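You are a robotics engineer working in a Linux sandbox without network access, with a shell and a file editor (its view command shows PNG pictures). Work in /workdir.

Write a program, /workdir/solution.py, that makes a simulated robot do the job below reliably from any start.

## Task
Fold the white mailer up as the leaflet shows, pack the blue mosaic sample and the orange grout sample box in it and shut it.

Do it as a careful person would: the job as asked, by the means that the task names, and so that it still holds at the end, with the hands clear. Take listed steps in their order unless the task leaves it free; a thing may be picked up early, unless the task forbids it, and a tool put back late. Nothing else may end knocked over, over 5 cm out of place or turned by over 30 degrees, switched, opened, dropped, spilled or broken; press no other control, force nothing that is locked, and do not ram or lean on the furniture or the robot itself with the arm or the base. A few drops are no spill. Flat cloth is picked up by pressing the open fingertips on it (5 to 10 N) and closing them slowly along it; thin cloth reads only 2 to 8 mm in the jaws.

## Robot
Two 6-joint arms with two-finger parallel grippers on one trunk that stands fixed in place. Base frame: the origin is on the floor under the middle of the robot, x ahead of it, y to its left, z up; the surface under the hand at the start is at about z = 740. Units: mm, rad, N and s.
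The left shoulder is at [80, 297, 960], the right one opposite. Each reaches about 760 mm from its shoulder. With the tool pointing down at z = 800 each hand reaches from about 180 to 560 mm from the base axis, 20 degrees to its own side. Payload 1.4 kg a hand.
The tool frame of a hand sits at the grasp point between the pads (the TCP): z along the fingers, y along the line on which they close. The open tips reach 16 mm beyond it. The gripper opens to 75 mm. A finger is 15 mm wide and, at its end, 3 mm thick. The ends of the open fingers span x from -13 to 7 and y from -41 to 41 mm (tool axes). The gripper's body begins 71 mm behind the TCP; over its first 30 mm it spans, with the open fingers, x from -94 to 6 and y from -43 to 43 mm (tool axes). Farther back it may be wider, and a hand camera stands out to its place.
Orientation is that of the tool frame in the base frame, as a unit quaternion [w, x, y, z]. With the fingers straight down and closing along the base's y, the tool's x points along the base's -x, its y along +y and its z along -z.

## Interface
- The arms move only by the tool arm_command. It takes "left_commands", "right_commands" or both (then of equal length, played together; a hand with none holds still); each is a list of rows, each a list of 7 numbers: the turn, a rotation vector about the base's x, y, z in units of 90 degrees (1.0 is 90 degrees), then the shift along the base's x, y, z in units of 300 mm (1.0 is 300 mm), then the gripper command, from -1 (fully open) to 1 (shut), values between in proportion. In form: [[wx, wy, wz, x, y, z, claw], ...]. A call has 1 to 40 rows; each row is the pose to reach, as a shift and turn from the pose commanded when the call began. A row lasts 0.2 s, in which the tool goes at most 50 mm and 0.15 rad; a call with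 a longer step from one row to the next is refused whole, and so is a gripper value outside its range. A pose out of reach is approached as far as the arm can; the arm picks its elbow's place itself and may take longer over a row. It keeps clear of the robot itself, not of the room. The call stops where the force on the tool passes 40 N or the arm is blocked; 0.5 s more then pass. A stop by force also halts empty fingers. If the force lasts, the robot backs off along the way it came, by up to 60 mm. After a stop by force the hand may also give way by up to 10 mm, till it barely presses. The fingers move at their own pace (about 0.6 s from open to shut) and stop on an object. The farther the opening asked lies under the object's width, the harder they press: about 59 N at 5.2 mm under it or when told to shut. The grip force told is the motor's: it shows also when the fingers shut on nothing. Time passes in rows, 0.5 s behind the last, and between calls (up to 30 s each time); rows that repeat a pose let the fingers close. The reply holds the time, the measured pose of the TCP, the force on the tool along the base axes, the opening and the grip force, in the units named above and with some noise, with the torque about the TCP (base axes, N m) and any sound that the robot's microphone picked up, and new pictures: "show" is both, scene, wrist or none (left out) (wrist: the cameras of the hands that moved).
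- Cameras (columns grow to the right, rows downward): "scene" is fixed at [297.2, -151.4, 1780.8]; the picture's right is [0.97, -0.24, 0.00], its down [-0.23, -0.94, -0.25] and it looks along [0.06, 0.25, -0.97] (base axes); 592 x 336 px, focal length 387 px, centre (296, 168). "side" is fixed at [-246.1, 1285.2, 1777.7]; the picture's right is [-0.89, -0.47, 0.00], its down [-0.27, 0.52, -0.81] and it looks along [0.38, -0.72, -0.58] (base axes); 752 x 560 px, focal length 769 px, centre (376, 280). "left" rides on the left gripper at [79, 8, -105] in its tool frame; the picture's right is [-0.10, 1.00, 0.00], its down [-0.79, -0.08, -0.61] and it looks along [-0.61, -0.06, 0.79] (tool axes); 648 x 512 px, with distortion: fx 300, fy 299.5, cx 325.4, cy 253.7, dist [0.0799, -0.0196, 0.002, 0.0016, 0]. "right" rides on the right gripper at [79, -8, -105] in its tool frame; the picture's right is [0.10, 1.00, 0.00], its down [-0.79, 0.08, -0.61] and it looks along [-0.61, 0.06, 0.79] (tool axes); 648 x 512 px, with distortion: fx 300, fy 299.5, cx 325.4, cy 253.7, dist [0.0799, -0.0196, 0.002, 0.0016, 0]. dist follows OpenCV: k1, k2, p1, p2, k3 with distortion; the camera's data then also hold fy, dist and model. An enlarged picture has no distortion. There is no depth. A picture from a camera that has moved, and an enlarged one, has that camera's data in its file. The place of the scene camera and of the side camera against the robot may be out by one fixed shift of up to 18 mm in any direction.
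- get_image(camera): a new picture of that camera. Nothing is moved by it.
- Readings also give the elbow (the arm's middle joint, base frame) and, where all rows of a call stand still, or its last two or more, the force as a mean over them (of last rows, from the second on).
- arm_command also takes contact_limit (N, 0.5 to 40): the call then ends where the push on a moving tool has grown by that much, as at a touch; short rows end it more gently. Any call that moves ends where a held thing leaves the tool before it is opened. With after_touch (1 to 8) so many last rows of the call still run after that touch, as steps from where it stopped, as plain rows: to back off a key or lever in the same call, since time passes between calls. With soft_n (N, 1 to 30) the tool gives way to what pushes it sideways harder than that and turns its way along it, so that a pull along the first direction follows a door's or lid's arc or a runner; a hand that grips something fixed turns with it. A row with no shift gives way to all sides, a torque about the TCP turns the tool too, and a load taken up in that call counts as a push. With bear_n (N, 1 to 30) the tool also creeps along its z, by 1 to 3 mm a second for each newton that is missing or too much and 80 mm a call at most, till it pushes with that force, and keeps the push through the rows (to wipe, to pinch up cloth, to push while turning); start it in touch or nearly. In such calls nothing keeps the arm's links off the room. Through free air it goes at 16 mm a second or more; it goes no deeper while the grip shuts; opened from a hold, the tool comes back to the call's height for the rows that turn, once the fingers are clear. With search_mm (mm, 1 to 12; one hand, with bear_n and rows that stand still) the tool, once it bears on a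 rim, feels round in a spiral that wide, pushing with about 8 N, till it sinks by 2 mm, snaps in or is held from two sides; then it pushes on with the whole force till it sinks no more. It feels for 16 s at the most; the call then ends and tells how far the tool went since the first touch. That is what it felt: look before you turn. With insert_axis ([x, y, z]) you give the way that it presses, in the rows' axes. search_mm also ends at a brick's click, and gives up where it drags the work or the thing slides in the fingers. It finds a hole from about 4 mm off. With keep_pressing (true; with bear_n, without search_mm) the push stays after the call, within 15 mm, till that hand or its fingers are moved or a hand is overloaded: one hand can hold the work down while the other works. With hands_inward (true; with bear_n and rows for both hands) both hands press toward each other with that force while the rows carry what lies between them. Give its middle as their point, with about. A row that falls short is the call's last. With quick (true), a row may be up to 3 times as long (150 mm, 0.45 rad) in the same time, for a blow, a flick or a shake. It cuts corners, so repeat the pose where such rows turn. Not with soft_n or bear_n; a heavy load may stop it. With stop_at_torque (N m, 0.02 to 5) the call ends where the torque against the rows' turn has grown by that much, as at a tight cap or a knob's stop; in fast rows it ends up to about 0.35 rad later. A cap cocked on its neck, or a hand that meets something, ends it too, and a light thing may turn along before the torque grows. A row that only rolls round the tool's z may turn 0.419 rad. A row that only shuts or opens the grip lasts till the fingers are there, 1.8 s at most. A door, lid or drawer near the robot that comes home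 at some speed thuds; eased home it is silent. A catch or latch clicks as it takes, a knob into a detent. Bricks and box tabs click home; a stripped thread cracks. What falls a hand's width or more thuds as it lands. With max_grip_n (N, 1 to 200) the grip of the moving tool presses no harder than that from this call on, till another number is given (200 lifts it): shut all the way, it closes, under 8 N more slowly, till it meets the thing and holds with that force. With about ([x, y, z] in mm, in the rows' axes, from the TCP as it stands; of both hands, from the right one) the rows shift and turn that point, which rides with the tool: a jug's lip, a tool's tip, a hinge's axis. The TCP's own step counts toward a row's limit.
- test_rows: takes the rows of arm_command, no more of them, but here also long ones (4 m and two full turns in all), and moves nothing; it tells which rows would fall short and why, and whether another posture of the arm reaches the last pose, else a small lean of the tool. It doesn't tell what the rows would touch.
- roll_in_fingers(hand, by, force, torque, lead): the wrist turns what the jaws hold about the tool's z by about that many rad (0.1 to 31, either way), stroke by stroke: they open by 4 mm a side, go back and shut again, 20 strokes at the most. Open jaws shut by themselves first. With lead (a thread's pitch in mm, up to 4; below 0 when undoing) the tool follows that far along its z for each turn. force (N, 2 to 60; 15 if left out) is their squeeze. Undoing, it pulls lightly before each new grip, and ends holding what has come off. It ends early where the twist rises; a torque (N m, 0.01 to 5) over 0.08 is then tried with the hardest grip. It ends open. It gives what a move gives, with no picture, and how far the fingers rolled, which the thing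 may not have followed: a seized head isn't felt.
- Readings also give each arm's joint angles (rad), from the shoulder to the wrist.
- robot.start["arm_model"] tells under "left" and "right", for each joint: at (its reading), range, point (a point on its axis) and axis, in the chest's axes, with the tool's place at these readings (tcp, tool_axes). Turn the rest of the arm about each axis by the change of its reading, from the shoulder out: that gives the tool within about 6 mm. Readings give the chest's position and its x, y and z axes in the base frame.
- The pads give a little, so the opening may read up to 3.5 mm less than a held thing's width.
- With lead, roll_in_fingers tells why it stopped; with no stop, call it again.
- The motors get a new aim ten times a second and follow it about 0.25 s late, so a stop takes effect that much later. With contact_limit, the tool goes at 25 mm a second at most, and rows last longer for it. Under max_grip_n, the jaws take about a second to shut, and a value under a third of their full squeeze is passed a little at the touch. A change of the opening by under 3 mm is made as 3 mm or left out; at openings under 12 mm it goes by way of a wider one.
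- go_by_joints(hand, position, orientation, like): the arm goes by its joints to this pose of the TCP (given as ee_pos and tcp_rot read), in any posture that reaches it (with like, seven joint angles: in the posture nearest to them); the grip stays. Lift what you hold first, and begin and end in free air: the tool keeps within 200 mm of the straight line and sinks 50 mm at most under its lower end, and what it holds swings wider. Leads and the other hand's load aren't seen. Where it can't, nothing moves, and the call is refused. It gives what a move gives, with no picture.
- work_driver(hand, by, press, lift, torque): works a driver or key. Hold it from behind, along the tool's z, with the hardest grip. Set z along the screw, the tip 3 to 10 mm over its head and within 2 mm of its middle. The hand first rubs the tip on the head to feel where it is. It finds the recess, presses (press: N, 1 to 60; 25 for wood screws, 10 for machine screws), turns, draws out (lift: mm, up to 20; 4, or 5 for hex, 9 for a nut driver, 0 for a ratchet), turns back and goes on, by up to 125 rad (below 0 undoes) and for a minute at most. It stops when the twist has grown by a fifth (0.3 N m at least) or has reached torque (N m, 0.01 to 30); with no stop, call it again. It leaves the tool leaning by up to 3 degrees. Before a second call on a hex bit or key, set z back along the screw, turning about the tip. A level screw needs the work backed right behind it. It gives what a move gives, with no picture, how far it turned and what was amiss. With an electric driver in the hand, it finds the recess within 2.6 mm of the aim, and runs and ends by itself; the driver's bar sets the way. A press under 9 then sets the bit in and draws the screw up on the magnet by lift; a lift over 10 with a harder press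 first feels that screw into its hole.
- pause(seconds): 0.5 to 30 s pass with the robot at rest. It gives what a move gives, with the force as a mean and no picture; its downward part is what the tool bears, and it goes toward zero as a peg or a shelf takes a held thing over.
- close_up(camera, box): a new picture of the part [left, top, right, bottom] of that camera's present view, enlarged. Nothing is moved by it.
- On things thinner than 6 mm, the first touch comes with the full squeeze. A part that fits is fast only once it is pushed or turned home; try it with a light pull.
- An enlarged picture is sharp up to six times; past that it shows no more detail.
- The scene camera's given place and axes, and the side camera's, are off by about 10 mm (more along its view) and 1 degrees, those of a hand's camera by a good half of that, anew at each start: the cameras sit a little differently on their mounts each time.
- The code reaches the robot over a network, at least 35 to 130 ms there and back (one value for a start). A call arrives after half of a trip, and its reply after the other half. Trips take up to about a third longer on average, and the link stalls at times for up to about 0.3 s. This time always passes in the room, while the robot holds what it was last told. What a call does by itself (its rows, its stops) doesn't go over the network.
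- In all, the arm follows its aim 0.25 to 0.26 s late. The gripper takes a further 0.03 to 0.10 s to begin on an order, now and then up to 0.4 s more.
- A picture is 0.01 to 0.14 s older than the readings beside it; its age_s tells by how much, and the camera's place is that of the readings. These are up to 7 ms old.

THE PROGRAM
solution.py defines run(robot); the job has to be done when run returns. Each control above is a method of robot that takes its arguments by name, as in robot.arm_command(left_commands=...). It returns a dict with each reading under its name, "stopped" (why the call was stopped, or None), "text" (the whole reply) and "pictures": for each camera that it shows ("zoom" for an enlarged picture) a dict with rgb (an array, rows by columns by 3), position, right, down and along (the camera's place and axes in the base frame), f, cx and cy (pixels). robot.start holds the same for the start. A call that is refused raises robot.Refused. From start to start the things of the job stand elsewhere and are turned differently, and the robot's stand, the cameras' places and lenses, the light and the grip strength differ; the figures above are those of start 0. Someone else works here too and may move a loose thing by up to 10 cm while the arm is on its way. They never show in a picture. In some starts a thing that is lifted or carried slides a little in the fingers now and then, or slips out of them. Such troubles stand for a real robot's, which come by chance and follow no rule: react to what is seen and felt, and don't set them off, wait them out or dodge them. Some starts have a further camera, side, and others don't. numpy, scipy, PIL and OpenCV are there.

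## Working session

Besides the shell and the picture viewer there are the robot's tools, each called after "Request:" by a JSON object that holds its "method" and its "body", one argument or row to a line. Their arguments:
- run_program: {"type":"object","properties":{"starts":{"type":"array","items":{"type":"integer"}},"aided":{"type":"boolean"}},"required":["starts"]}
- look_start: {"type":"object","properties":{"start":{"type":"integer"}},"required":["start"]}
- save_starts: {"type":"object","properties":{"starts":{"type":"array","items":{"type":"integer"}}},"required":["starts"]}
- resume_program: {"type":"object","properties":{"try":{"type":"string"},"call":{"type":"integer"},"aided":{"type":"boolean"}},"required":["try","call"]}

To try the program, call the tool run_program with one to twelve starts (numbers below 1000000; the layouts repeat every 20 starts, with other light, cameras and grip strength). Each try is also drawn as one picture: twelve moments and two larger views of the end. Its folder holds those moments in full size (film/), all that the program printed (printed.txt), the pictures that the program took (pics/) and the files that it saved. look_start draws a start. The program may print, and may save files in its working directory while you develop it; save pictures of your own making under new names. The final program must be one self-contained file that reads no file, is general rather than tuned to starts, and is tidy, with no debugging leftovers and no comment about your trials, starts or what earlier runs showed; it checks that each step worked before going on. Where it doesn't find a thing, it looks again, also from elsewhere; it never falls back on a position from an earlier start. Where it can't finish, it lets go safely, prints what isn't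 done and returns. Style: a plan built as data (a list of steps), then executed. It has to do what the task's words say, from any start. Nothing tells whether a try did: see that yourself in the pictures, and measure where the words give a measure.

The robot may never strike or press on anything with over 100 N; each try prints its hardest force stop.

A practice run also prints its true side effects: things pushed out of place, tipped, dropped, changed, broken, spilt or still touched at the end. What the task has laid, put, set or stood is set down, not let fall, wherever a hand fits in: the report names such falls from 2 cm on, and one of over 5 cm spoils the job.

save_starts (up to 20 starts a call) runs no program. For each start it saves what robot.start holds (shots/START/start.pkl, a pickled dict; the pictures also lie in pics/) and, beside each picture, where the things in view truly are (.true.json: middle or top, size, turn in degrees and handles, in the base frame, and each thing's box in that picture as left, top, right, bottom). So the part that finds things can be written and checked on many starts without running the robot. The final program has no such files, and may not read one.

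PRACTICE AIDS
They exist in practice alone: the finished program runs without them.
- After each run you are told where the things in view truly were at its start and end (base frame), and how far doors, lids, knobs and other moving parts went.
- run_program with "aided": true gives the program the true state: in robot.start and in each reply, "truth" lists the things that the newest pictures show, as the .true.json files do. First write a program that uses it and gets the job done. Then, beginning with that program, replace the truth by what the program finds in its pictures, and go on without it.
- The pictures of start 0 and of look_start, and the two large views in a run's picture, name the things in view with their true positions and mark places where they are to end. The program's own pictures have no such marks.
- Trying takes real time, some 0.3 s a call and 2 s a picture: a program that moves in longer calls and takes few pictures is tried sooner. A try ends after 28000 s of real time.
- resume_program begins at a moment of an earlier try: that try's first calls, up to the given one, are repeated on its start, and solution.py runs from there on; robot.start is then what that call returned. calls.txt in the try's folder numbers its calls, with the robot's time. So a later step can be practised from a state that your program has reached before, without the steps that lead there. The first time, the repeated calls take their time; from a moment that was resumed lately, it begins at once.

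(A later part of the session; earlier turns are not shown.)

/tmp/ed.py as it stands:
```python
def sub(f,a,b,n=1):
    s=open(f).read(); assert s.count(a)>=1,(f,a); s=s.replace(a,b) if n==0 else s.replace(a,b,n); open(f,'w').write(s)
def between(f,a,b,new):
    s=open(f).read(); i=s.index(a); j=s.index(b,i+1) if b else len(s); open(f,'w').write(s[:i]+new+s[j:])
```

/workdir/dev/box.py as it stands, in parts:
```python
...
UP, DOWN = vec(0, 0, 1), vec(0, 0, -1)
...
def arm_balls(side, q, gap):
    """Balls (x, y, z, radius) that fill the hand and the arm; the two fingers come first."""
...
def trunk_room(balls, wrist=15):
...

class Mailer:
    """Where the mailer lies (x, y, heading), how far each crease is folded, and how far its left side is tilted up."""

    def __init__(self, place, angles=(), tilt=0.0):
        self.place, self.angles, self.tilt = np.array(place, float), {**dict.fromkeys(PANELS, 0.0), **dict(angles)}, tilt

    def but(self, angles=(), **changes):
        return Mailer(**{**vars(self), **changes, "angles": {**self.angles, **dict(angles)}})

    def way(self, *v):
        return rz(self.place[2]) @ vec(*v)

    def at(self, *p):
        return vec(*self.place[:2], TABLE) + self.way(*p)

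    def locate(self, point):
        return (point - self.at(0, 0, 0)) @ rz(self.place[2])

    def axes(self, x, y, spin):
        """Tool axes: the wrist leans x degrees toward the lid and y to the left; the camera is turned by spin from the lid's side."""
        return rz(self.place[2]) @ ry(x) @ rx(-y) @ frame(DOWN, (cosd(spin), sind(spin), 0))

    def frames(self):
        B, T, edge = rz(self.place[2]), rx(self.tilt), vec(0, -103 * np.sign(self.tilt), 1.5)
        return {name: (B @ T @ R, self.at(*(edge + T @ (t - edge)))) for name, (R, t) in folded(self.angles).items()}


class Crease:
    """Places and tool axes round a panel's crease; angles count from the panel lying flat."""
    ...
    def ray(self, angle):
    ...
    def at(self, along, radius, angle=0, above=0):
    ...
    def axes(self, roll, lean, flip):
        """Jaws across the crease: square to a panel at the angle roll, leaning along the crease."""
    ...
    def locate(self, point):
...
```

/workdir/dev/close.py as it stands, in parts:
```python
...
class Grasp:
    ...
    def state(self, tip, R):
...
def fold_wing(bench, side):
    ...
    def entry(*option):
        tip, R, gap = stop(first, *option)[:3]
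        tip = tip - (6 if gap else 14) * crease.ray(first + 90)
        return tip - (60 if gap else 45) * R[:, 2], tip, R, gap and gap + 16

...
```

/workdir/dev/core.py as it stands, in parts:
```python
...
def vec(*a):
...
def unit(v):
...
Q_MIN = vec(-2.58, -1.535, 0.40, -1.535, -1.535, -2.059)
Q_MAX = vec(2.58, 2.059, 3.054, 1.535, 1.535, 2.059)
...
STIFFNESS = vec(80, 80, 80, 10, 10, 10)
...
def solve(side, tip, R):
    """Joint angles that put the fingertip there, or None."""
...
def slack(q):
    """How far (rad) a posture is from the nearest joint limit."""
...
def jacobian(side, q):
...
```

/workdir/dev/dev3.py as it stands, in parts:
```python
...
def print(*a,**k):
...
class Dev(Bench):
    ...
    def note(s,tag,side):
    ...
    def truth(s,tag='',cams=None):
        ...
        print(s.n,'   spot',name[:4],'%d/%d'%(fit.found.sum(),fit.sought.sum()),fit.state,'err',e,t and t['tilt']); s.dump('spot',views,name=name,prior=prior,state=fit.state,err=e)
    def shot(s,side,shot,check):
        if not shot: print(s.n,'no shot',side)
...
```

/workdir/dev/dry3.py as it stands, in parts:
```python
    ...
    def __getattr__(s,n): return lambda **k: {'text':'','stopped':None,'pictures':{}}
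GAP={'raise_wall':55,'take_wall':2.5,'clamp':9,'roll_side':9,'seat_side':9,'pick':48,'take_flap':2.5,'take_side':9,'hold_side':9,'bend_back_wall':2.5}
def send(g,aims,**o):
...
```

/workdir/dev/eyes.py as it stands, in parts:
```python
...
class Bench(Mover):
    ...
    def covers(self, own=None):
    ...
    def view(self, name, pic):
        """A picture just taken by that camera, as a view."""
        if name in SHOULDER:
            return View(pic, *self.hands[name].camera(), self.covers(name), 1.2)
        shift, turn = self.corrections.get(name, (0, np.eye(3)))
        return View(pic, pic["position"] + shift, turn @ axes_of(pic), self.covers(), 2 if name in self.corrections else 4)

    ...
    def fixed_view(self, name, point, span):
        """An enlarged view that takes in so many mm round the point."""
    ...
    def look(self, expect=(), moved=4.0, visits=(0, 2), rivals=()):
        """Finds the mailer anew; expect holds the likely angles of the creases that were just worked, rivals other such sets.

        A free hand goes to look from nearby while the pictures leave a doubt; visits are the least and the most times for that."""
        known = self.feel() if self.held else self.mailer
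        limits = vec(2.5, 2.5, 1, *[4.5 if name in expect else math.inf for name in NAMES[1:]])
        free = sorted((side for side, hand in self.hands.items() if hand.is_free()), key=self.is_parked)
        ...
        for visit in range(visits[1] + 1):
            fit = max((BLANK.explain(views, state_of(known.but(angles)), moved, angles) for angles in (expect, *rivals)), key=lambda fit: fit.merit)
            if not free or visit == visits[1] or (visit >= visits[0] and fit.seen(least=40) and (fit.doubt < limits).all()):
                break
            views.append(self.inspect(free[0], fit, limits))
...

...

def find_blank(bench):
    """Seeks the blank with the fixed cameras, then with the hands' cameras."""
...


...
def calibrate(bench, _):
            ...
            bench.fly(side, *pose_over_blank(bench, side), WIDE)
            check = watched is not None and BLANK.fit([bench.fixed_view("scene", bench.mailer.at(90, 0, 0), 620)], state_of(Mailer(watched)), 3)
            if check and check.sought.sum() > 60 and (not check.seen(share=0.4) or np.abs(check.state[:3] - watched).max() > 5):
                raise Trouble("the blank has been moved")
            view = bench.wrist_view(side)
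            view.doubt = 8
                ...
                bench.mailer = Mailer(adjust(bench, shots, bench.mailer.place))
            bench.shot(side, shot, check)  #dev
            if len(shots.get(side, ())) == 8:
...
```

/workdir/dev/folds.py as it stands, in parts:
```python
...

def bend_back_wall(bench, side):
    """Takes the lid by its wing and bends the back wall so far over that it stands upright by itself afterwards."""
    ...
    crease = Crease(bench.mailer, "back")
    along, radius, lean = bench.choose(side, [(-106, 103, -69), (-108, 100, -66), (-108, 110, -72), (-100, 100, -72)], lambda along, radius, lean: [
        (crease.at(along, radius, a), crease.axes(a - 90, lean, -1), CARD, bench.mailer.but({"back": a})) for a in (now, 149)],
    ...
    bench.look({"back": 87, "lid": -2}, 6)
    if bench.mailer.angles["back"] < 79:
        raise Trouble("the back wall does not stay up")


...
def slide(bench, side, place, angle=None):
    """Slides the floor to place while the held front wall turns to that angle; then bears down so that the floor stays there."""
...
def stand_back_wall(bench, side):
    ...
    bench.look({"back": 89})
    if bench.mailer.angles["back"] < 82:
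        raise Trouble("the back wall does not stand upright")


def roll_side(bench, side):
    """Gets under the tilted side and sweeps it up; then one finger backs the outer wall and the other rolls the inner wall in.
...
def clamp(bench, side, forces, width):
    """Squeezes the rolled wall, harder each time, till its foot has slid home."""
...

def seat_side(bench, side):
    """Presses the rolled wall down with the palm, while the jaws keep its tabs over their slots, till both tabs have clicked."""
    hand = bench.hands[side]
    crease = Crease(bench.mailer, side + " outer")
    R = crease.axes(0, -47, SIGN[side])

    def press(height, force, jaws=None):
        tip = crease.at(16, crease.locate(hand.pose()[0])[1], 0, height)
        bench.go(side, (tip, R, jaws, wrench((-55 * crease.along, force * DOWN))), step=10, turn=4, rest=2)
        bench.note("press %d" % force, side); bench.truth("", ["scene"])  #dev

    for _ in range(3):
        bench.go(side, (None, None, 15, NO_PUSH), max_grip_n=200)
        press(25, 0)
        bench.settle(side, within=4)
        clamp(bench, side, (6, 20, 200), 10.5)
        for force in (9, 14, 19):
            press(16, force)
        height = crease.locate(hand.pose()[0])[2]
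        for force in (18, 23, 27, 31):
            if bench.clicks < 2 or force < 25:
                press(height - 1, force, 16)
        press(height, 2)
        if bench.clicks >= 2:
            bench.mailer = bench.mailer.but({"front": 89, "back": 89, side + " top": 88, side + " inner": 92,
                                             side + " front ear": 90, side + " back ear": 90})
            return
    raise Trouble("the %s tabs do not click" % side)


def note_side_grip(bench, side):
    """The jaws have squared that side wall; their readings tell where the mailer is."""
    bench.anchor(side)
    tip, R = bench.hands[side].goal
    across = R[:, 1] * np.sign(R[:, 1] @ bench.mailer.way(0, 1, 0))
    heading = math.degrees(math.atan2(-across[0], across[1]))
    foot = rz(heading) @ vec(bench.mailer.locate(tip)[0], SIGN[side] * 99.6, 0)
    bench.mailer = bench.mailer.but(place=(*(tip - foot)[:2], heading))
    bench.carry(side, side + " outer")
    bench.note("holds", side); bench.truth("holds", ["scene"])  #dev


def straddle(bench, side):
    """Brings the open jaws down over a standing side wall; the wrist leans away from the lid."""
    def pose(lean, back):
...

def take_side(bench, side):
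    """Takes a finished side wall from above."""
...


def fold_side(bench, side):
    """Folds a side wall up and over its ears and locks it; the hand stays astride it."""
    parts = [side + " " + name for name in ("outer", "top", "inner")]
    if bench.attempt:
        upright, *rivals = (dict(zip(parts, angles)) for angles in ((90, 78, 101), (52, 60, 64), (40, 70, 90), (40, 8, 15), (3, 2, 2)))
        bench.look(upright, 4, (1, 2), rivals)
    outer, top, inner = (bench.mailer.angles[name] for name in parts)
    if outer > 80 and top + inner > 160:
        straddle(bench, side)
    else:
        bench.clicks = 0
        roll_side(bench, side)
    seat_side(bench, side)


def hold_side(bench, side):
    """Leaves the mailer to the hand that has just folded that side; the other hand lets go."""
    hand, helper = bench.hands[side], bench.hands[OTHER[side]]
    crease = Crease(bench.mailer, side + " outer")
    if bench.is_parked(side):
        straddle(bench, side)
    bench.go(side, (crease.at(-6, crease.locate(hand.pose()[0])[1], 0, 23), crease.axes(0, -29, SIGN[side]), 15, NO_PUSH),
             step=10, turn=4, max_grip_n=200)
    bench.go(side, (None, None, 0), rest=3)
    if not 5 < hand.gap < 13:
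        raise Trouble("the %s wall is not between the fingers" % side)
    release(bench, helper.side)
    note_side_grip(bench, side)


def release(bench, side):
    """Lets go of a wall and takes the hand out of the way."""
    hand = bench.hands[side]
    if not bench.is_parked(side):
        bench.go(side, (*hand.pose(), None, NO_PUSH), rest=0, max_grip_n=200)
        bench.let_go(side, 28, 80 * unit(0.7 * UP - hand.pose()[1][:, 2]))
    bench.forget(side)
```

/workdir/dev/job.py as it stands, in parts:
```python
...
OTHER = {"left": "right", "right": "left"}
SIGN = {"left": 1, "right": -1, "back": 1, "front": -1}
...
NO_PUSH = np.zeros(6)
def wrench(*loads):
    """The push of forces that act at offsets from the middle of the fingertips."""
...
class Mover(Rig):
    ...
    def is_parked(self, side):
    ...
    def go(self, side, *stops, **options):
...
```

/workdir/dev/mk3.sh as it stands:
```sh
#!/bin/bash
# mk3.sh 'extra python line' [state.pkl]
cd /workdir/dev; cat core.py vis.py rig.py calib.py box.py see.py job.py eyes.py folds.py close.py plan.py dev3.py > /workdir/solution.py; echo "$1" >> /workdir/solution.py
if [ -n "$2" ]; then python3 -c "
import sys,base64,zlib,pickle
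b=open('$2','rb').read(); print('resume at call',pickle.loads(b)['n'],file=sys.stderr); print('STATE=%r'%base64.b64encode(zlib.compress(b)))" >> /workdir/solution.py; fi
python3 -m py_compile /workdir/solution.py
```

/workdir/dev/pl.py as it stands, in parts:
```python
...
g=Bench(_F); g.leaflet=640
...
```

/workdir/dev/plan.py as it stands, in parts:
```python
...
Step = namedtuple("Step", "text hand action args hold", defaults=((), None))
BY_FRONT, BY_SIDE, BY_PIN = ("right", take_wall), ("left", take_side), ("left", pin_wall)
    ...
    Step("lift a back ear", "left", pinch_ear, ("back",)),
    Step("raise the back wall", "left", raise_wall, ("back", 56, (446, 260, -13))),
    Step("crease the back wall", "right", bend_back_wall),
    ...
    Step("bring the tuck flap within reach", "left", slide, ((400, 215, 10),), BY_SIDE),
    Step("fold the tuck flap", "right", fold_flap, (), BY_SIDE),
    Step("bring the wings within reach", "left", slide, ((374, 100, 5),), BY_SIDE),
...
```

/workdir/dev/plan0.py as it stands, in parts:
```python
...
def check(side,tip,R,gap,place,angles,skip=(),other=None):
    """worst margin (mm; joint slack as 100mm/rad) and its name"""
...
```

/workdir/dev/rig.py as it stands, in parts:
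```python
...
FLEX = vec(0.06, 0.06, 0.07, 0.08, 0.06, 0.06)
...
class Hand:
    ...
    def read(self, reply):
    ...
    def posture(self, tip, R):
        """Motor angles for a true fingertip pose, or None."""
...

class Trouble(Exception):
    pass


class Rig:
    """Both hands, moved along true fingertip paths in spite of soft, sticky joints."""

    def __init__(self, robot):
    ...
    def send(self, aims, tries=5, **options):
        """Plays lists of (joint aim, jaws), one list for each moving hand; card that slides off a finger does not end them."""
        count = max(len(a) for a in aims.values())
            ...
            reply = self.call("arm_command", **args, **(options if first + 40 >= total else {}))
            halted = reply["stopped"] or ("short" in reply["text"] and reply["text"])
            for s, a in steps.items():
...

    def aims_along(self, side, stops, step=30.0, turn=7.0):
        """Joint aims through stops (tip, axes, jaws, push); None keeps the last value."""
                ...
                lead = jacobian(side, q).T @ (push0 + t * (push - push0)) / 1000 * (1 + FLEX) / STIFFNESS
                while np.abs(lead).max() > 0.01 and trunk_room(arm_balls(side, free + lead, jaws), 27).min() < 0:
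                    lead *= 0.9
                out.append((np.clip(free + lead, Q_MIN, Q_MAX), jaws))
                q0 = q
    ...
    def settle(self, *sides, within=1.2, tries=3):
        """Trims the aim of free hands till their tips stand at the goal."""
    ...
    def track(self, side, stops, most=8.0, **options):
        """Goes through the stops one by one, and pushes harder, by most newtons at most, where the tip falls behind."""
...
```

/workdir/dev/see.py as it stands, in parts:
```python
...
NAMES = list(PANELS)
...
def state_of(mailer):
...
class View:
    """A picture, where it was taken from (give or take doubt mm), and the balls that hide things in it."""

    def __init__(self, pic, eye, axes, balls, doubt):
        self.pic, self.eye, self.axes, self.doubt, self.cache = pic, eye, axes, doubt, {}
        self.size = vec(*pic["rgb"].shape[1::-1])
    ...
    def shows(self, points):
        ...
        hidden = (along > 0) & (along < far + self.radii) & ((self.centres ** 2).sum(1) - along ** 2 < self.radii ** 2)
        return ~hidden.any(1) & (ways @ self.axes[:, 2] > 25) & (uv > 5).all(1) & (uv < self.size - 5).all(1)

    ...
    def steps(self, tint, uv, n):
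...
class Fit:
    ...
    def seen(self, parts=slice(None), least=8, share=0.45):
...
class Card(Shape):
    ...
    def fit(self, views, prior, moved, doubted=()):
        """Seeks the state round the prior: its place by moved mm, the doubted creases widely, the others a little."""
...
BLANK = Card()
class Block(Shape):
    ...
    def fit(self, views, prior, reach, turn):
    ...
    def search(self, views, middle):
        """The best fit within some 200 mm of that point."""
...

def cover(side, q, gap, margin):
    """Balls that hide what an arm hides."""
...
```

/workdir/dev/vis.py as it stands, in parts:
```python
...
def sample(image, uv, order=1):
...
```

View /tmp/m.png

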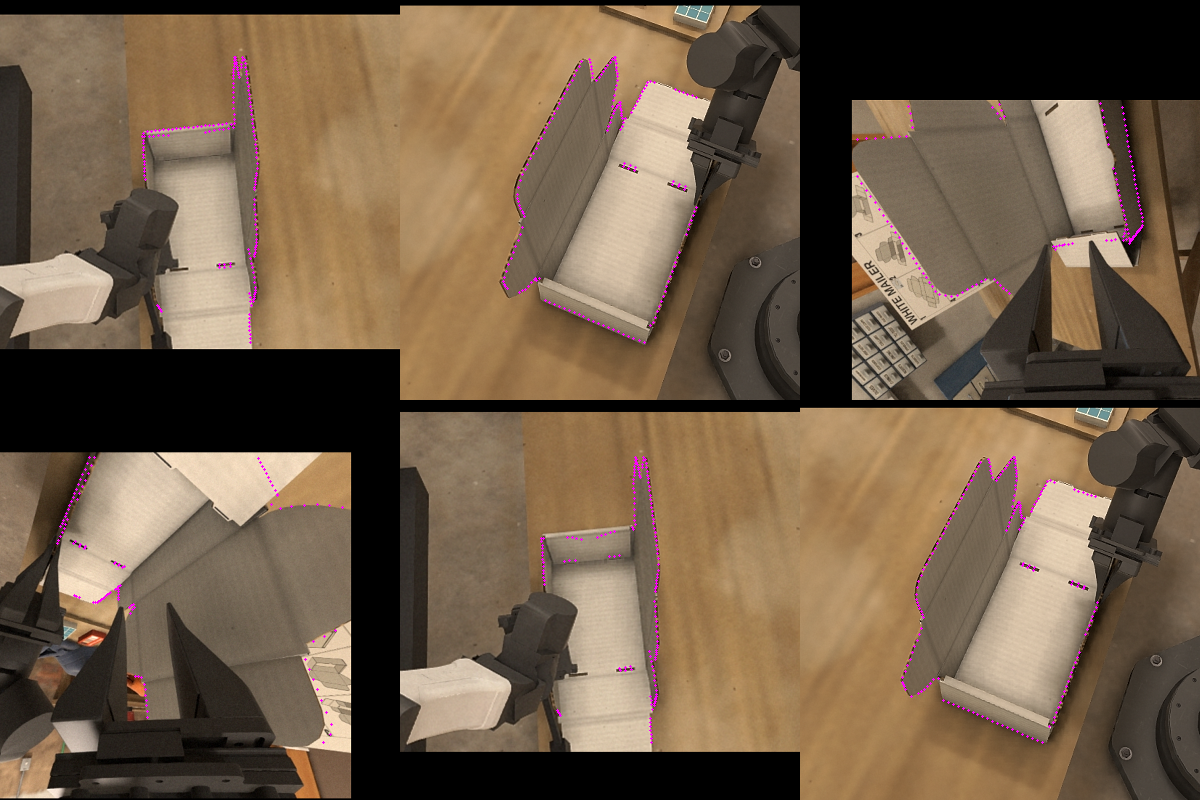

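```bash
cd /workdir/dev; cat > /tmp/e1.py <<'E'
exec(open('/tmp/ed.py').read())
# --- rig: halts, short rows, trunk guard
sub('rig.py','''class Trouble(Exception):
    pass
''','''class Trouble(Exception):
    """Something did not go as meant."""


class Halt(Trouble):
    """A move was cut off."""
''')
sub('rig.py','''        """Plays lists of (joint aim, jaws), one list for each moving hand; card that slides off a finger does not end them."""''',
'''        """Plays lists of (joint aim, jaws), one for each moving hand; a row that falls short or card that slides off does not end them."""''')
between('rig.py','''            halted = reply["stopped"] or''','''    def aims_along''','''            halted = reply["stopped"] or next((line for line in reply["text"].splitlines() if "short by" in line), None)
            for s, a in steps.items():
                hand = self.hands[s]
                hand.aim, hand.jaws = a[first:first + 40][-1]
                if halted:
                    hand.aim = hand.q.copy()
            if halted:
                short, row = "short by" in halted, re.search(r"row (\\d+)", halted)
                if tries and (short or "left the tool" in halted):
                    done = min(first + int(row[1]) - (not short), total - 1) if row else first
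                    return self.send({s: a[done:] for s, a in steps.items()}, tries - 1, **options)
                if short and all(np.linalg.norm(self.hands[s].pose()[0] - self.hands[s].goal[0]) < 25 for s in steps):
                    return
                for s in steps:
                    self.hands[s].goal, self.hands[s].push = self.hands[s].pose(), np.zeros(6)
                raise Halt(halted)

''')
sub('rig.py','''                while np.abs(lead).max() > 0.01 and trunk_room(arm_balls(side, free + lead, jaws), 27).min() < 0:
                    lead *= 0.9
                out.append((np.clip(free + lead, Q_MIN, Q_MAX), jaws))''','''                out.append((np.clip(off_trunk(side, free + lead, jaws, min(27, 15 + 200 * np.abs(lead).max())), Q_MIN, Q_MAX), jaws))''')
sub('box.py','''class Mailer:''','''def off_trunk(side, q, jaws, wrist):
    """The aim that is eased, as by a push from the trunk, so far that the robot accepts it."""
    for _ in range(30):
        balls = arm_balls(side, q, jaws)
        room = trunk_room(balls, wrist)
        k = np.argmin(room)
        if room[k] > 1:
            break
        way = unit(vec(10, 0, 0) + np.maximum(balls[k, :3] - (160, 450, 860), 0))
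        slope = np.array([(arm_balls(side, q + e, jaws)[k, :3] - balls[k, :3]) @ way for e in 1e-3 * np.eye(6)]) / 1e-3
        q = q + min(1.5 - room[k], 10) * slope / STIFFNESS / (slope @ (slope / STIFFNESS))
    return q


class Mailer:''')
# --- see: dark mask
sub('see.py','''    """A picture, where it was taken from (give or take doubt mm), and the balls that hide things in it."""

    def __init__(self, pic, eye, axes, balls, doubt):
        self.pic, self.eye, self.axes, self.doubt, self.cache = pic, eye, axes, doubt, {}''','''    """A picture, where it was taken from (give or take doubt mm), and the balls and the blind pixels that hide things in it."""

    def __init__(self, pic, eye, axes, balls, doubt, blind=np.zeros((1, 1))):
        self.pic, self.eye, self.axes, self.doubt, self.blind, self.cache = pic, eye, axes, doubt, blind, {}''')
sub('see.py','''        return ~hidden.any(1) & (ways @ self.axes[:, 2] > 25) & (uv > 5).all(1) & (uv < self.size - 5).all(1)''',
'''        within = (ways @ self.axes[:, 2] > 25) & (uv > 5).all(1) & (uv < self.size - 5).all(1)
        return within & ~hidden.any(1) & (sample(self.blind, uv, 0) == 0)''')
sub('see.py','''def cover(''','''def dark_parts(pic):
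    """The pixels that show the robot's dark body."""
    value = cv2.GaussianBlur(pic["rgb"].max(2), (0, 0), 1.5)
    return cv2.erode((value < 0.42 * np.percentile(value, 90)).astype(np.uint8), np.ones((9, 9)))


def cover(''')
sub('eyes.py','''self.covers(), 2 if name in self.corrections else 4)''','''self.covers(), 2 if name in self.corrections else 4, dark_parts(pic))''')
sub('eyes.py','''            check = watched is not None and BLANK.fit([bench.fixed_view("scene", bench.mailer.at(90, 0, 0), 620)], state_of(Mailer(watched)), 3)
            if check and check.sought.sum() > 60 and (not check.seen(share=0.4) or np.abs(check.state[:3] - watched).max() > 5):
                raise Trouble("the blank has been moved")
''','''            if watched is not None and has_moved(bench.fixed_view("scene", bench.mailer.at(90, 0, 0), 620), watched):
                raise Trouble("the blank has been moved")
''')
sub('eyes.py','bench.shot(side, shot, check)','bench.shot(side, shot)')
sub('dev3.py','def shot(s,side,shot,check)','def shot(s,side,shot)')
sub('eyes.py','''def find_blank(bench):''','''def has_moved(view, place):
    """Whether the view shows the flat blank clearly elsewhere."""
    near = BLANK.fit([view], state_of(Mailer(place)), 1)
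    far = near if near.seen(share=0.6) else BLANK.fit([view], state_of(Mailer(place)), 45)
    return far.seen(least=40, share=0.5) and far.merit > near.merit + 15 and np.abs(far.state[:3] - place).max() > 4


def find_blank(bench):''')
sub('eyes.py','''        limits = vec(2.5, 2.5, 1, *[4.5 if name in expect else math.inf for name in NAMES[1:]])''','''        doubted = [name for name in expect if not name.endswith("top")]
        limits = vec(2.5, 2.5, 1, *[4.5 if name in doubted else math.inf for name in NAMES[1:]])''')
sub('eyes.py','''state_of(known.but(angles)), moved, angles) for''','''state_of(known.but(angles)), moved, doubted) for''')
# --- folds
sub('folds.py','[(-106, 103, -69), (-108, 100, -66), (-108, 110, -72), (-100, 100, -72)]','WING_GRIPS')
sub('folds.py','''def bend_back_wall(''','''WING_GRIPS = [(-106, 103, -69), (-106, 96, -74), (-100, 112, -79), (-100, 103, -74), (-108, 110, -72), (-100, 100, -72)]


def bend_back_wall(''')
sub('folds.py','''    if bench.mailer.angles["back"] < 82:''','''    if bench.mailer.angles["back"] < 79:''')
between('folds.py','def seat_side','def note_side_grip','''def seat_side(bench, side):
    """Presses the rolled wall down with the palm, while the jaws keep its tabs over their slots, till both tabs have clicked."""
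    hand = bench.hands[side]
    crease = Crease(bench.mailer, side + " outer")

    def stop(along, height, lean=-47, force=0, jaws=None):
        push = wrench((48 * UP - 62 * crease.along, force * (DOWN + 0.25 * crease.along)))
        return crease.at(along, crease.locate(hand.pose()[0])[1], 0, height), crease.axes(0, lean, SIGN[side]), jaws, push

    def press(force, jaws=None):
        along, _, height = crease.locate(hand.pose()[0])
        bench.go(side, stop(np.clip(along, 18, 26), np.clip(height, 16, 22) - 1, -47, force, jaws), step=10, turn=4, rest=2)
        bench.note("press %d" % force, side); bench.truth("", ["scene"])  #dev

    def seat():
        bench.go(side, (None, None, 15, NO_PUSH), max_grip_n=200)
        bench.track(side, [stop(8, 28, -37), stop(17, 30, -44), stop(22, 28)], 4, step=10, turn=4)
        bench.note("over", side)  #dev
        bench.go(side, stop(22, 19, -47, 5), step=3, rest=2)
        bench.note("palm", side); bench.truth("", ["scene"])  #dev
        if bench.clicks < 2:
            press(1)
            clamp(bench, side, (6, 20, 200), 10.5)
            for force in (10, 15, 20):
                press(force)
        for force in (19, 23, 26, 29):
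            if bench.clicks < 2 or force < 25:
                press(force, 16)
        press(1)
        return bench.clicks >= 2

    for _ in range(4):
        with suppress(Halt):
            if seat():
                bench.mailer = bench.mailer.but({"front": 89, "back": 89, side + " top": 90, side + " inner": 90,
                                                 side + " front ear": 90, side + " back ear": 90})
                return
    raise Trouble("the %s tabs do not click" % side)


''')
between('folds.py','def fold_side','def release','''def fold_side(bench, side):
    """Folds a side wall up and over its ears and locks it; the hand stays astride it."""
    parts = [side + " " + name for name in ("outer", "top", "inner")]
    if not bench.attempt:
        bench.clicks = 0
    elif bench.clicks < 2:
        upright, *rivals = (dict(zip(parts, angles)) for angles in ((90, 70, 110), (52, 55, 64), (40, 55, 90), (40, 8, 15), (3, 2, 2)))
        for visits in ((1, 1), (0, 2)):
            bench.look(upright, 4, visits, rivals)
    if bench.mailer.angles[parts[0]] > 80:
        bench.mailer = bench.mailer.but(zip(parts, (90, 80, 100)))
        straddle(bench, side)
    else:
        roll_side(bench, side)
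    seat_side(bench, side)


def shift_grip(bench, side, lean, height):
    """Grips the side wall that the jaws stand astride anew, with the wrist leaning away from the lid by that much."""
    hand, crease = bench.hands[side], Crease(bench.mailer, side + " outer")
    across = crease.locate(hand.pose()[0])[1]
    bench.go(side, (*hand.pose(), None, NO_PUSH), (None, None, 26), max_grip_n=200)
    bench.go(side, (crease.at(-4, across, 0, height), crease.axes(0, lean, SIGN[side])), step=10, turn=4)
    bench.settle(side, within=2)
    grip_side(bench, side)


def hold_side(bench, side):
    """Leaves the mailer to the hand that has just folded that side; the other hand lets go."""
    if bench.is_parked(side):
        straddle(bench, side)
    shift_grip(bench, side, -28, 25)
    release(bench, OTHER[side])
    note_side_grip(bench, side)


def lean_back(bench, side):
    """Holds the side wall so that the wrist is clear of the tuck flap's way."""
    shift_grip(bench, side, -38, 34)
    note_side_grip(bench, side)
    slide(bench, side, bench.mailer.place)


''')
between('folds.py','def take_side','def fold_side','''def grip_side(bench, side):
    bench.go(side, (None, None, 0), rest=4, max_grip_n=200)
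    if not 5 < bench.hands[side].gap < 13:
        raise Trouble("the %s wall is not between the fingers" % side)


def take_side(bench, side):
    """Takes a finished side wall from above."""
    straddle(bench, side)
    grip_side(bench, side)
    note_side_grip(bench, side)


''')
# --- wing entry
sub('close.py','''        tip = tip - (6 if gap else 14) * crease.ray(first + 90)
        return tip - (60 if gap else 45) * R[:, 2], tip, R, gap and gap + 16''','''        wider = 10 * (first > 20)
        tip = tip - 13 * crease.ray(first + 90) - wider / 2 * crease.up
        return tip - (45 + wider) * R[:, 2], tip, R, gap + wider''')
sub('plan.py','(446, 260, -13)','(459, 256, -13)')
sub('plan.py','''    Step("fold the tuck flap"''','''    Step("lean the left hand clear of the flap", "left", lean_back, (), BY_SIDE),
    Step("fold the tuck flap"''')
E
python3 /tmp/e1.py && sed -i "s/'hold_side':9/'grip_side':9/" dry3.py && ./mk3.sh '' && (python3 dry3.py 1 4 10 2 & python3 dry3.py 3 17 6 19; wait)
```

```text
3 11s [END 37 t=632 cpu 11]
17 10s 21:3trunk 22:2trunk [END 37 t=642 cpu 21]
6 11s [END 37 t=628 cpu 32]
19 10s [END 37 t=628 cpu 42]
1 11s [END 37 t=634 cpu 11]
4 14s 21:7trunk [END 37 t=633 cpu 24]
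10 11s [END 37 t=631 cpu 35]
2 10s 21:5trunk [END 37 t=638 cpu 45]
```

```bash
cd /workdir/dev; python3 - <<'E'
exec(open('/tmp/ed.py').read())
sub('folds.py','''    if bench.is_parked(side):
        straddle(bench, side)
    shift_grip''','''    if bench.attempt:
        straddle(bench, side)
    shift_grip''')
E
cat > /tmp/t3.py <<'E'
exec(open('/workdir/dev/pl.py').read())
for side,place in(('left',(400,225,0)),('left',(392,225,0)),('right',(400,235,17))):
  c=Crease(Mailer(place),side+' outer'); h=g.hands[side]; R=c.axes(0,-47,SIGN[side]); tip=c.at(22,-3.4,0,19); q=h.posture(tip,R)
  for fw in(0,0.25,0.4):
    for F in(20,29):
      push=wrench((48*UP-62*c.along,F*(DOWN+fw*c.along))); J=jacobian(side,q); lead=J.T@push/1000*(1+FLEX)/STIFFNESS
      a=off_trunk(side,q+lead,15,27); w=np.linalg.solve(J.T/1000,(a-q)*STIFFNESS/(1+FLEX))
      print(side,place,fw,F,'lead',np.round(lead,2).tolist(),'room %.0f'%trunk_room(arm_balls(side,q+lead,15),27).min(),'slack %.2f'%slack(q+lead),'eff',w[:3])
E
python3 /tmp/t3.py
```

```text
left (400, 225, 0) 0 20 lead [0.0, 0.08, 0.05, 0.21, 0.01, -0.0] room 4 slack 0.36 eff [ -0.  -0. -20.]
left (400, 225, 0) 0 29 lead [0.0, 0.11, 0.07, 0.31, 0.01, -0.0] room -24 slack 0.34 eff [  4.9   0.1 -28.3]
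left (400, 225, 0) 0.25 20 lead [-0.0, 0.07, 0.02, 0.13, 0.0, -0.0] room 31 slack 0.39 eff [  5.  -0. -20.]
left (400, 225, 0) 0.25 29 lead [-0.0, 0.09, 0.03, 0.18, 0.0, -0.0] room 13 slack 0.38 eff [  7.3   0.  -29. ]
left (400, 225, 0) 0.4 20 lead [-0.0, 0.06, 0.01, 0.08, -0.0, -0.0] room 47 slack 0.40 eff [  8.   0. -20.]
left (400, 225, 0) 0.4 29 lead [-0.0, 0.09, 0.01, 0.11, -0.0, -0.0] room 36 slack 0.40 eff [ 11.6   0.  -29. ]
left (392, 225, 0) 0 20 lead [0.0, 0.07, 0.05, 0.21, 0.01, -0.0] room -3 slack 0.33 eff [  0.8   0.  -19.9]
left (392, 225, 0) 0 29 lead [0.0, 0.11, 0.07, 0.31, 0.01, -0.0] room -27 slack 0.31 eff [  6.1   0.2 -28.2]
left (392, 225, 0) 0.25 20 lead [-0.0, 0.06, 0.02, 0.13, 0.0, -0.0] room 23 slack 0.36 eff [  5.  -0. -20.]
left (392, 225, 0) 0.25 29 lead [-0.0, 0.09, 0.03, 0.18, 0.0, -0.0] room 6 slack 0.35 eff [  7.3   0.  -29. ]
left (392, 225, 0) 0.4 20 lead [-0.0, 0.06, 0.01, 0.08, -0.0, -0.0] room 40 slack 0.37 eff [  8.   0. -20.]
left (392, 225, 0) 0.4 29 lead [-0.0, 0.08, 0.01, 0.11, -0.0, -0.0] room 29 slack 0.37 eff [ 11.6   0.  -29. ]
right (400, 235, 17) 0 20 lead [0.0, 0.14, 0.08, 0.18, 0.04, -0.0] room 76 slack 0.92 eff [ -0.  -0. -20.]
right (400, 235, 17) 0 29 lead [0.0, 0.2, 0.12, 0.26, 0.06, -0.0] room 70 slack 0.86 eff [ -0.  -0. -29.]
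right (400, 235, 17) 0.25 20 lead [-0.02, 0.13, 0.07, 0.11, 0.01, -0.0] room 93 slack 0.93 eff [  4.8   1.5 -20. ]
right (400, 235, 17) 0.25 29 lead [-0.03, 0.19, 0.1, 0.16, 0.02, -0.0] room 90 slack 0.87 eff [  6.9   2.1 -29. ]
right (400, 235, 17) 0.4 20 lead [-0.03, 0.13, 0.06, 0.07, -0.0, -0.0] room 103 slack 0.93 eff [  7.7   2.3 -20. ]
right (400, 235, 17) 0.4 29 lead [-0.05, 0.18, 0.08, 0.1, -0.01, -0.0] room 98 slack 0.87 eff [ 11.1   3.4 -29. ]
```

```bash
cd /workdir/runs; grep -E "^(27[1-9]|28[1-5]|29[4-8]|30[0-6]|32[0-8]) +press" 076_start26/out.txt | cut -c1-170 | sed 's/  */ /g'
```

```text
271 press 9 l tip [ 18. 101.5 21.6] err [ 2. -0.1 4.1] rot [ 0.4 -0.7 -0.2] F [ 2.2 -0.2 -8.4] rd [-4.7 -2.9 17.5] gap 9.0 grip 5.4
273 press 14 l tip [ 19. 101.7 22.7] err [3. 0.2 5.2] rot [ 0.2 -1. -0.1] F [ 3.9 -0.4 -14.2] rd [-6.3 -2.5 21.7] gap 9.0 grip 5.9
275 press 19 l tip [ 18.3 101.7 22. ] err [ 2.3 -0. 4.5] rot [ 0.1 -0.9 -0. ] F [ 4.3 -0.5 -16.8] rd [-5.3 -2.6 24.2] gap 9.0 grip 5.3
277 press 18 l tip [17.8 98.7 20.8] err [ 1.8 -2.9 -0.3] rot [-0.7 0.1 -0.4] F [-2.8 0.1 -7.7] rd [ 1.6 -1.6 11.8] gap 16.0 grip 0.0
279 press 23 l tip [15.6 99.8 20. ] err [-0.4 1. -1.1] rot [-0.1 0.4 -0.1] F [-1.2 0.2 -8.4] rd [ 2.8 0.3 10.2] gap 16.2 grip 0.0
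281 press 27 l tip [ 15.2 101.1 19.9] err [-0.8 1.3 -1.1] rot [-0. 0.3 0.3] F [-2.4 0.2 -6.2] rd [ 5.8 -0.7 8.5] gap 16.2 grip 0.0
283 press 31 l tip [17. 99.3 20.8] err [ 1. -1.8 -0.3] rot [-0.1 0.2 -0.3] F [-4.1 0.3 -4.8] rd [ 4.7 -2.2 7.8] gap 16.0 grip 0.0
285 press 2 l tip [10.2 98.1 20.4] err [-5.8 -1.2 -1.7] rot [-0.5 0.8 0.2] F [ 1. 0.3 -2.5] rd [ 1.7 -0. 0.1] gap 16.4 grip 0.9
294 press 9 l tip [ 15.7 103.1 24. ] err [-0.3 2.5 6.5] rot [ 0.1 -1.4 -0.2] F [ 6.4 -0.3 -15.1] rd [-9.2 -1.9 19.6] gap 8.4 grip 35.3
296 press 14 l tip [ 15.9 102. 23.5] err [-0.1 -1.1 6. ] rot [ 0. -1.3 -0.4] F [ 6.5 -0.2 -19.5] rd [-11.9 -2.1 24.3] gap 8.4 grip 34.1
298 press 19 l tip [ 13.9 102.5 21.1] err [-2.1 0.5 3.6] rot [ 0.3 -0.8 -0.2] F [ 8. -0.3 -23.8] rd [-11.6 -0.9 26.5] gap 8.4 grip 34.7
300 press 18 l tip [13.3 99.6 19.9] err [-2.7 -2.9 -0.2] rot [-0.7 0.7 -0.2] F [ -0. 0.3 -11.2] rd [-3.7 -1. 18.9] gap 15.5 grip 0.2
302 press 23 l tip [13.8 99.6 20.5] err [-2.2 -0. 0.4] rot [-0.2 0.5 -0.3] F [ 6.4 0. -19.1] rd [-5.9 1.2 24. ] gap 16.0 grip 1.7
304 press 27 l tip [12.9 99.9 19.4] err [-3.1 0.3 -0.7] rot [-0.2 0.8 -0.2] F [ 6.8 -0.1 -20.2] rd [-8.1 0.9 26.7] gap 16.0 grip 1.7
306 press 31 l tip [13.5 99.9 20.2] err [-2.5 0. 0.1] rot [-0.2 0.7 -0.2] F [ 7. -0. -20.8] rd [-6.7 1.7 25.9] gap 16.0 grip 2.1
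320 press 14 l tip [ 17.9 101.6 21.6] err [1.9 0.2 4.1] rot [ 0.5 -0.5 0. ] F [ 2.6 -0.4 -12.1] rd [-5.6 -0.6 20.6] gap 9.2 grip 5.2
322 press 19 l tip [ 17.3 101.7 20.5] err [1.3 0.1 3. ] rot [ 0.4 -0.4 0.3] F [ 2.5 -0.4 -13.9] rd [-4.9 -1.7 23.1] gap 9.2 grip 5.6
324 press 18 l tip [16.8 98.4 19. ] err [ 0.8 -3.3 -0.5] rot [-0.5 0.2 -0.2] F [-3.4 0.5 -5.6] rd [-0.9 -1.5 14.3] gap 16.2 grip 0.1
326 press 23 l tip [14.9 98.7 18.5] err [-1.1 0.3 -1. ] rot [0.5 0.3 0.1] F [-2.8 -0. -6.1] rd [ 3.3 -0.6 9.4] gap 16.4 grip 0.2
328 press 2 l tip [14.6 97.8 20.1] err [-1.4 -0.9 -0.4] rot [-0.4 0.8 -0.1] F [-0.8 0.1 1.1] rd [-0.8 -0.5 -1.7] gap 16.4 grip 0.1
```

```bash
cd /workdir/dev; ./mk3.sh ''
```

```text
(no output)
```

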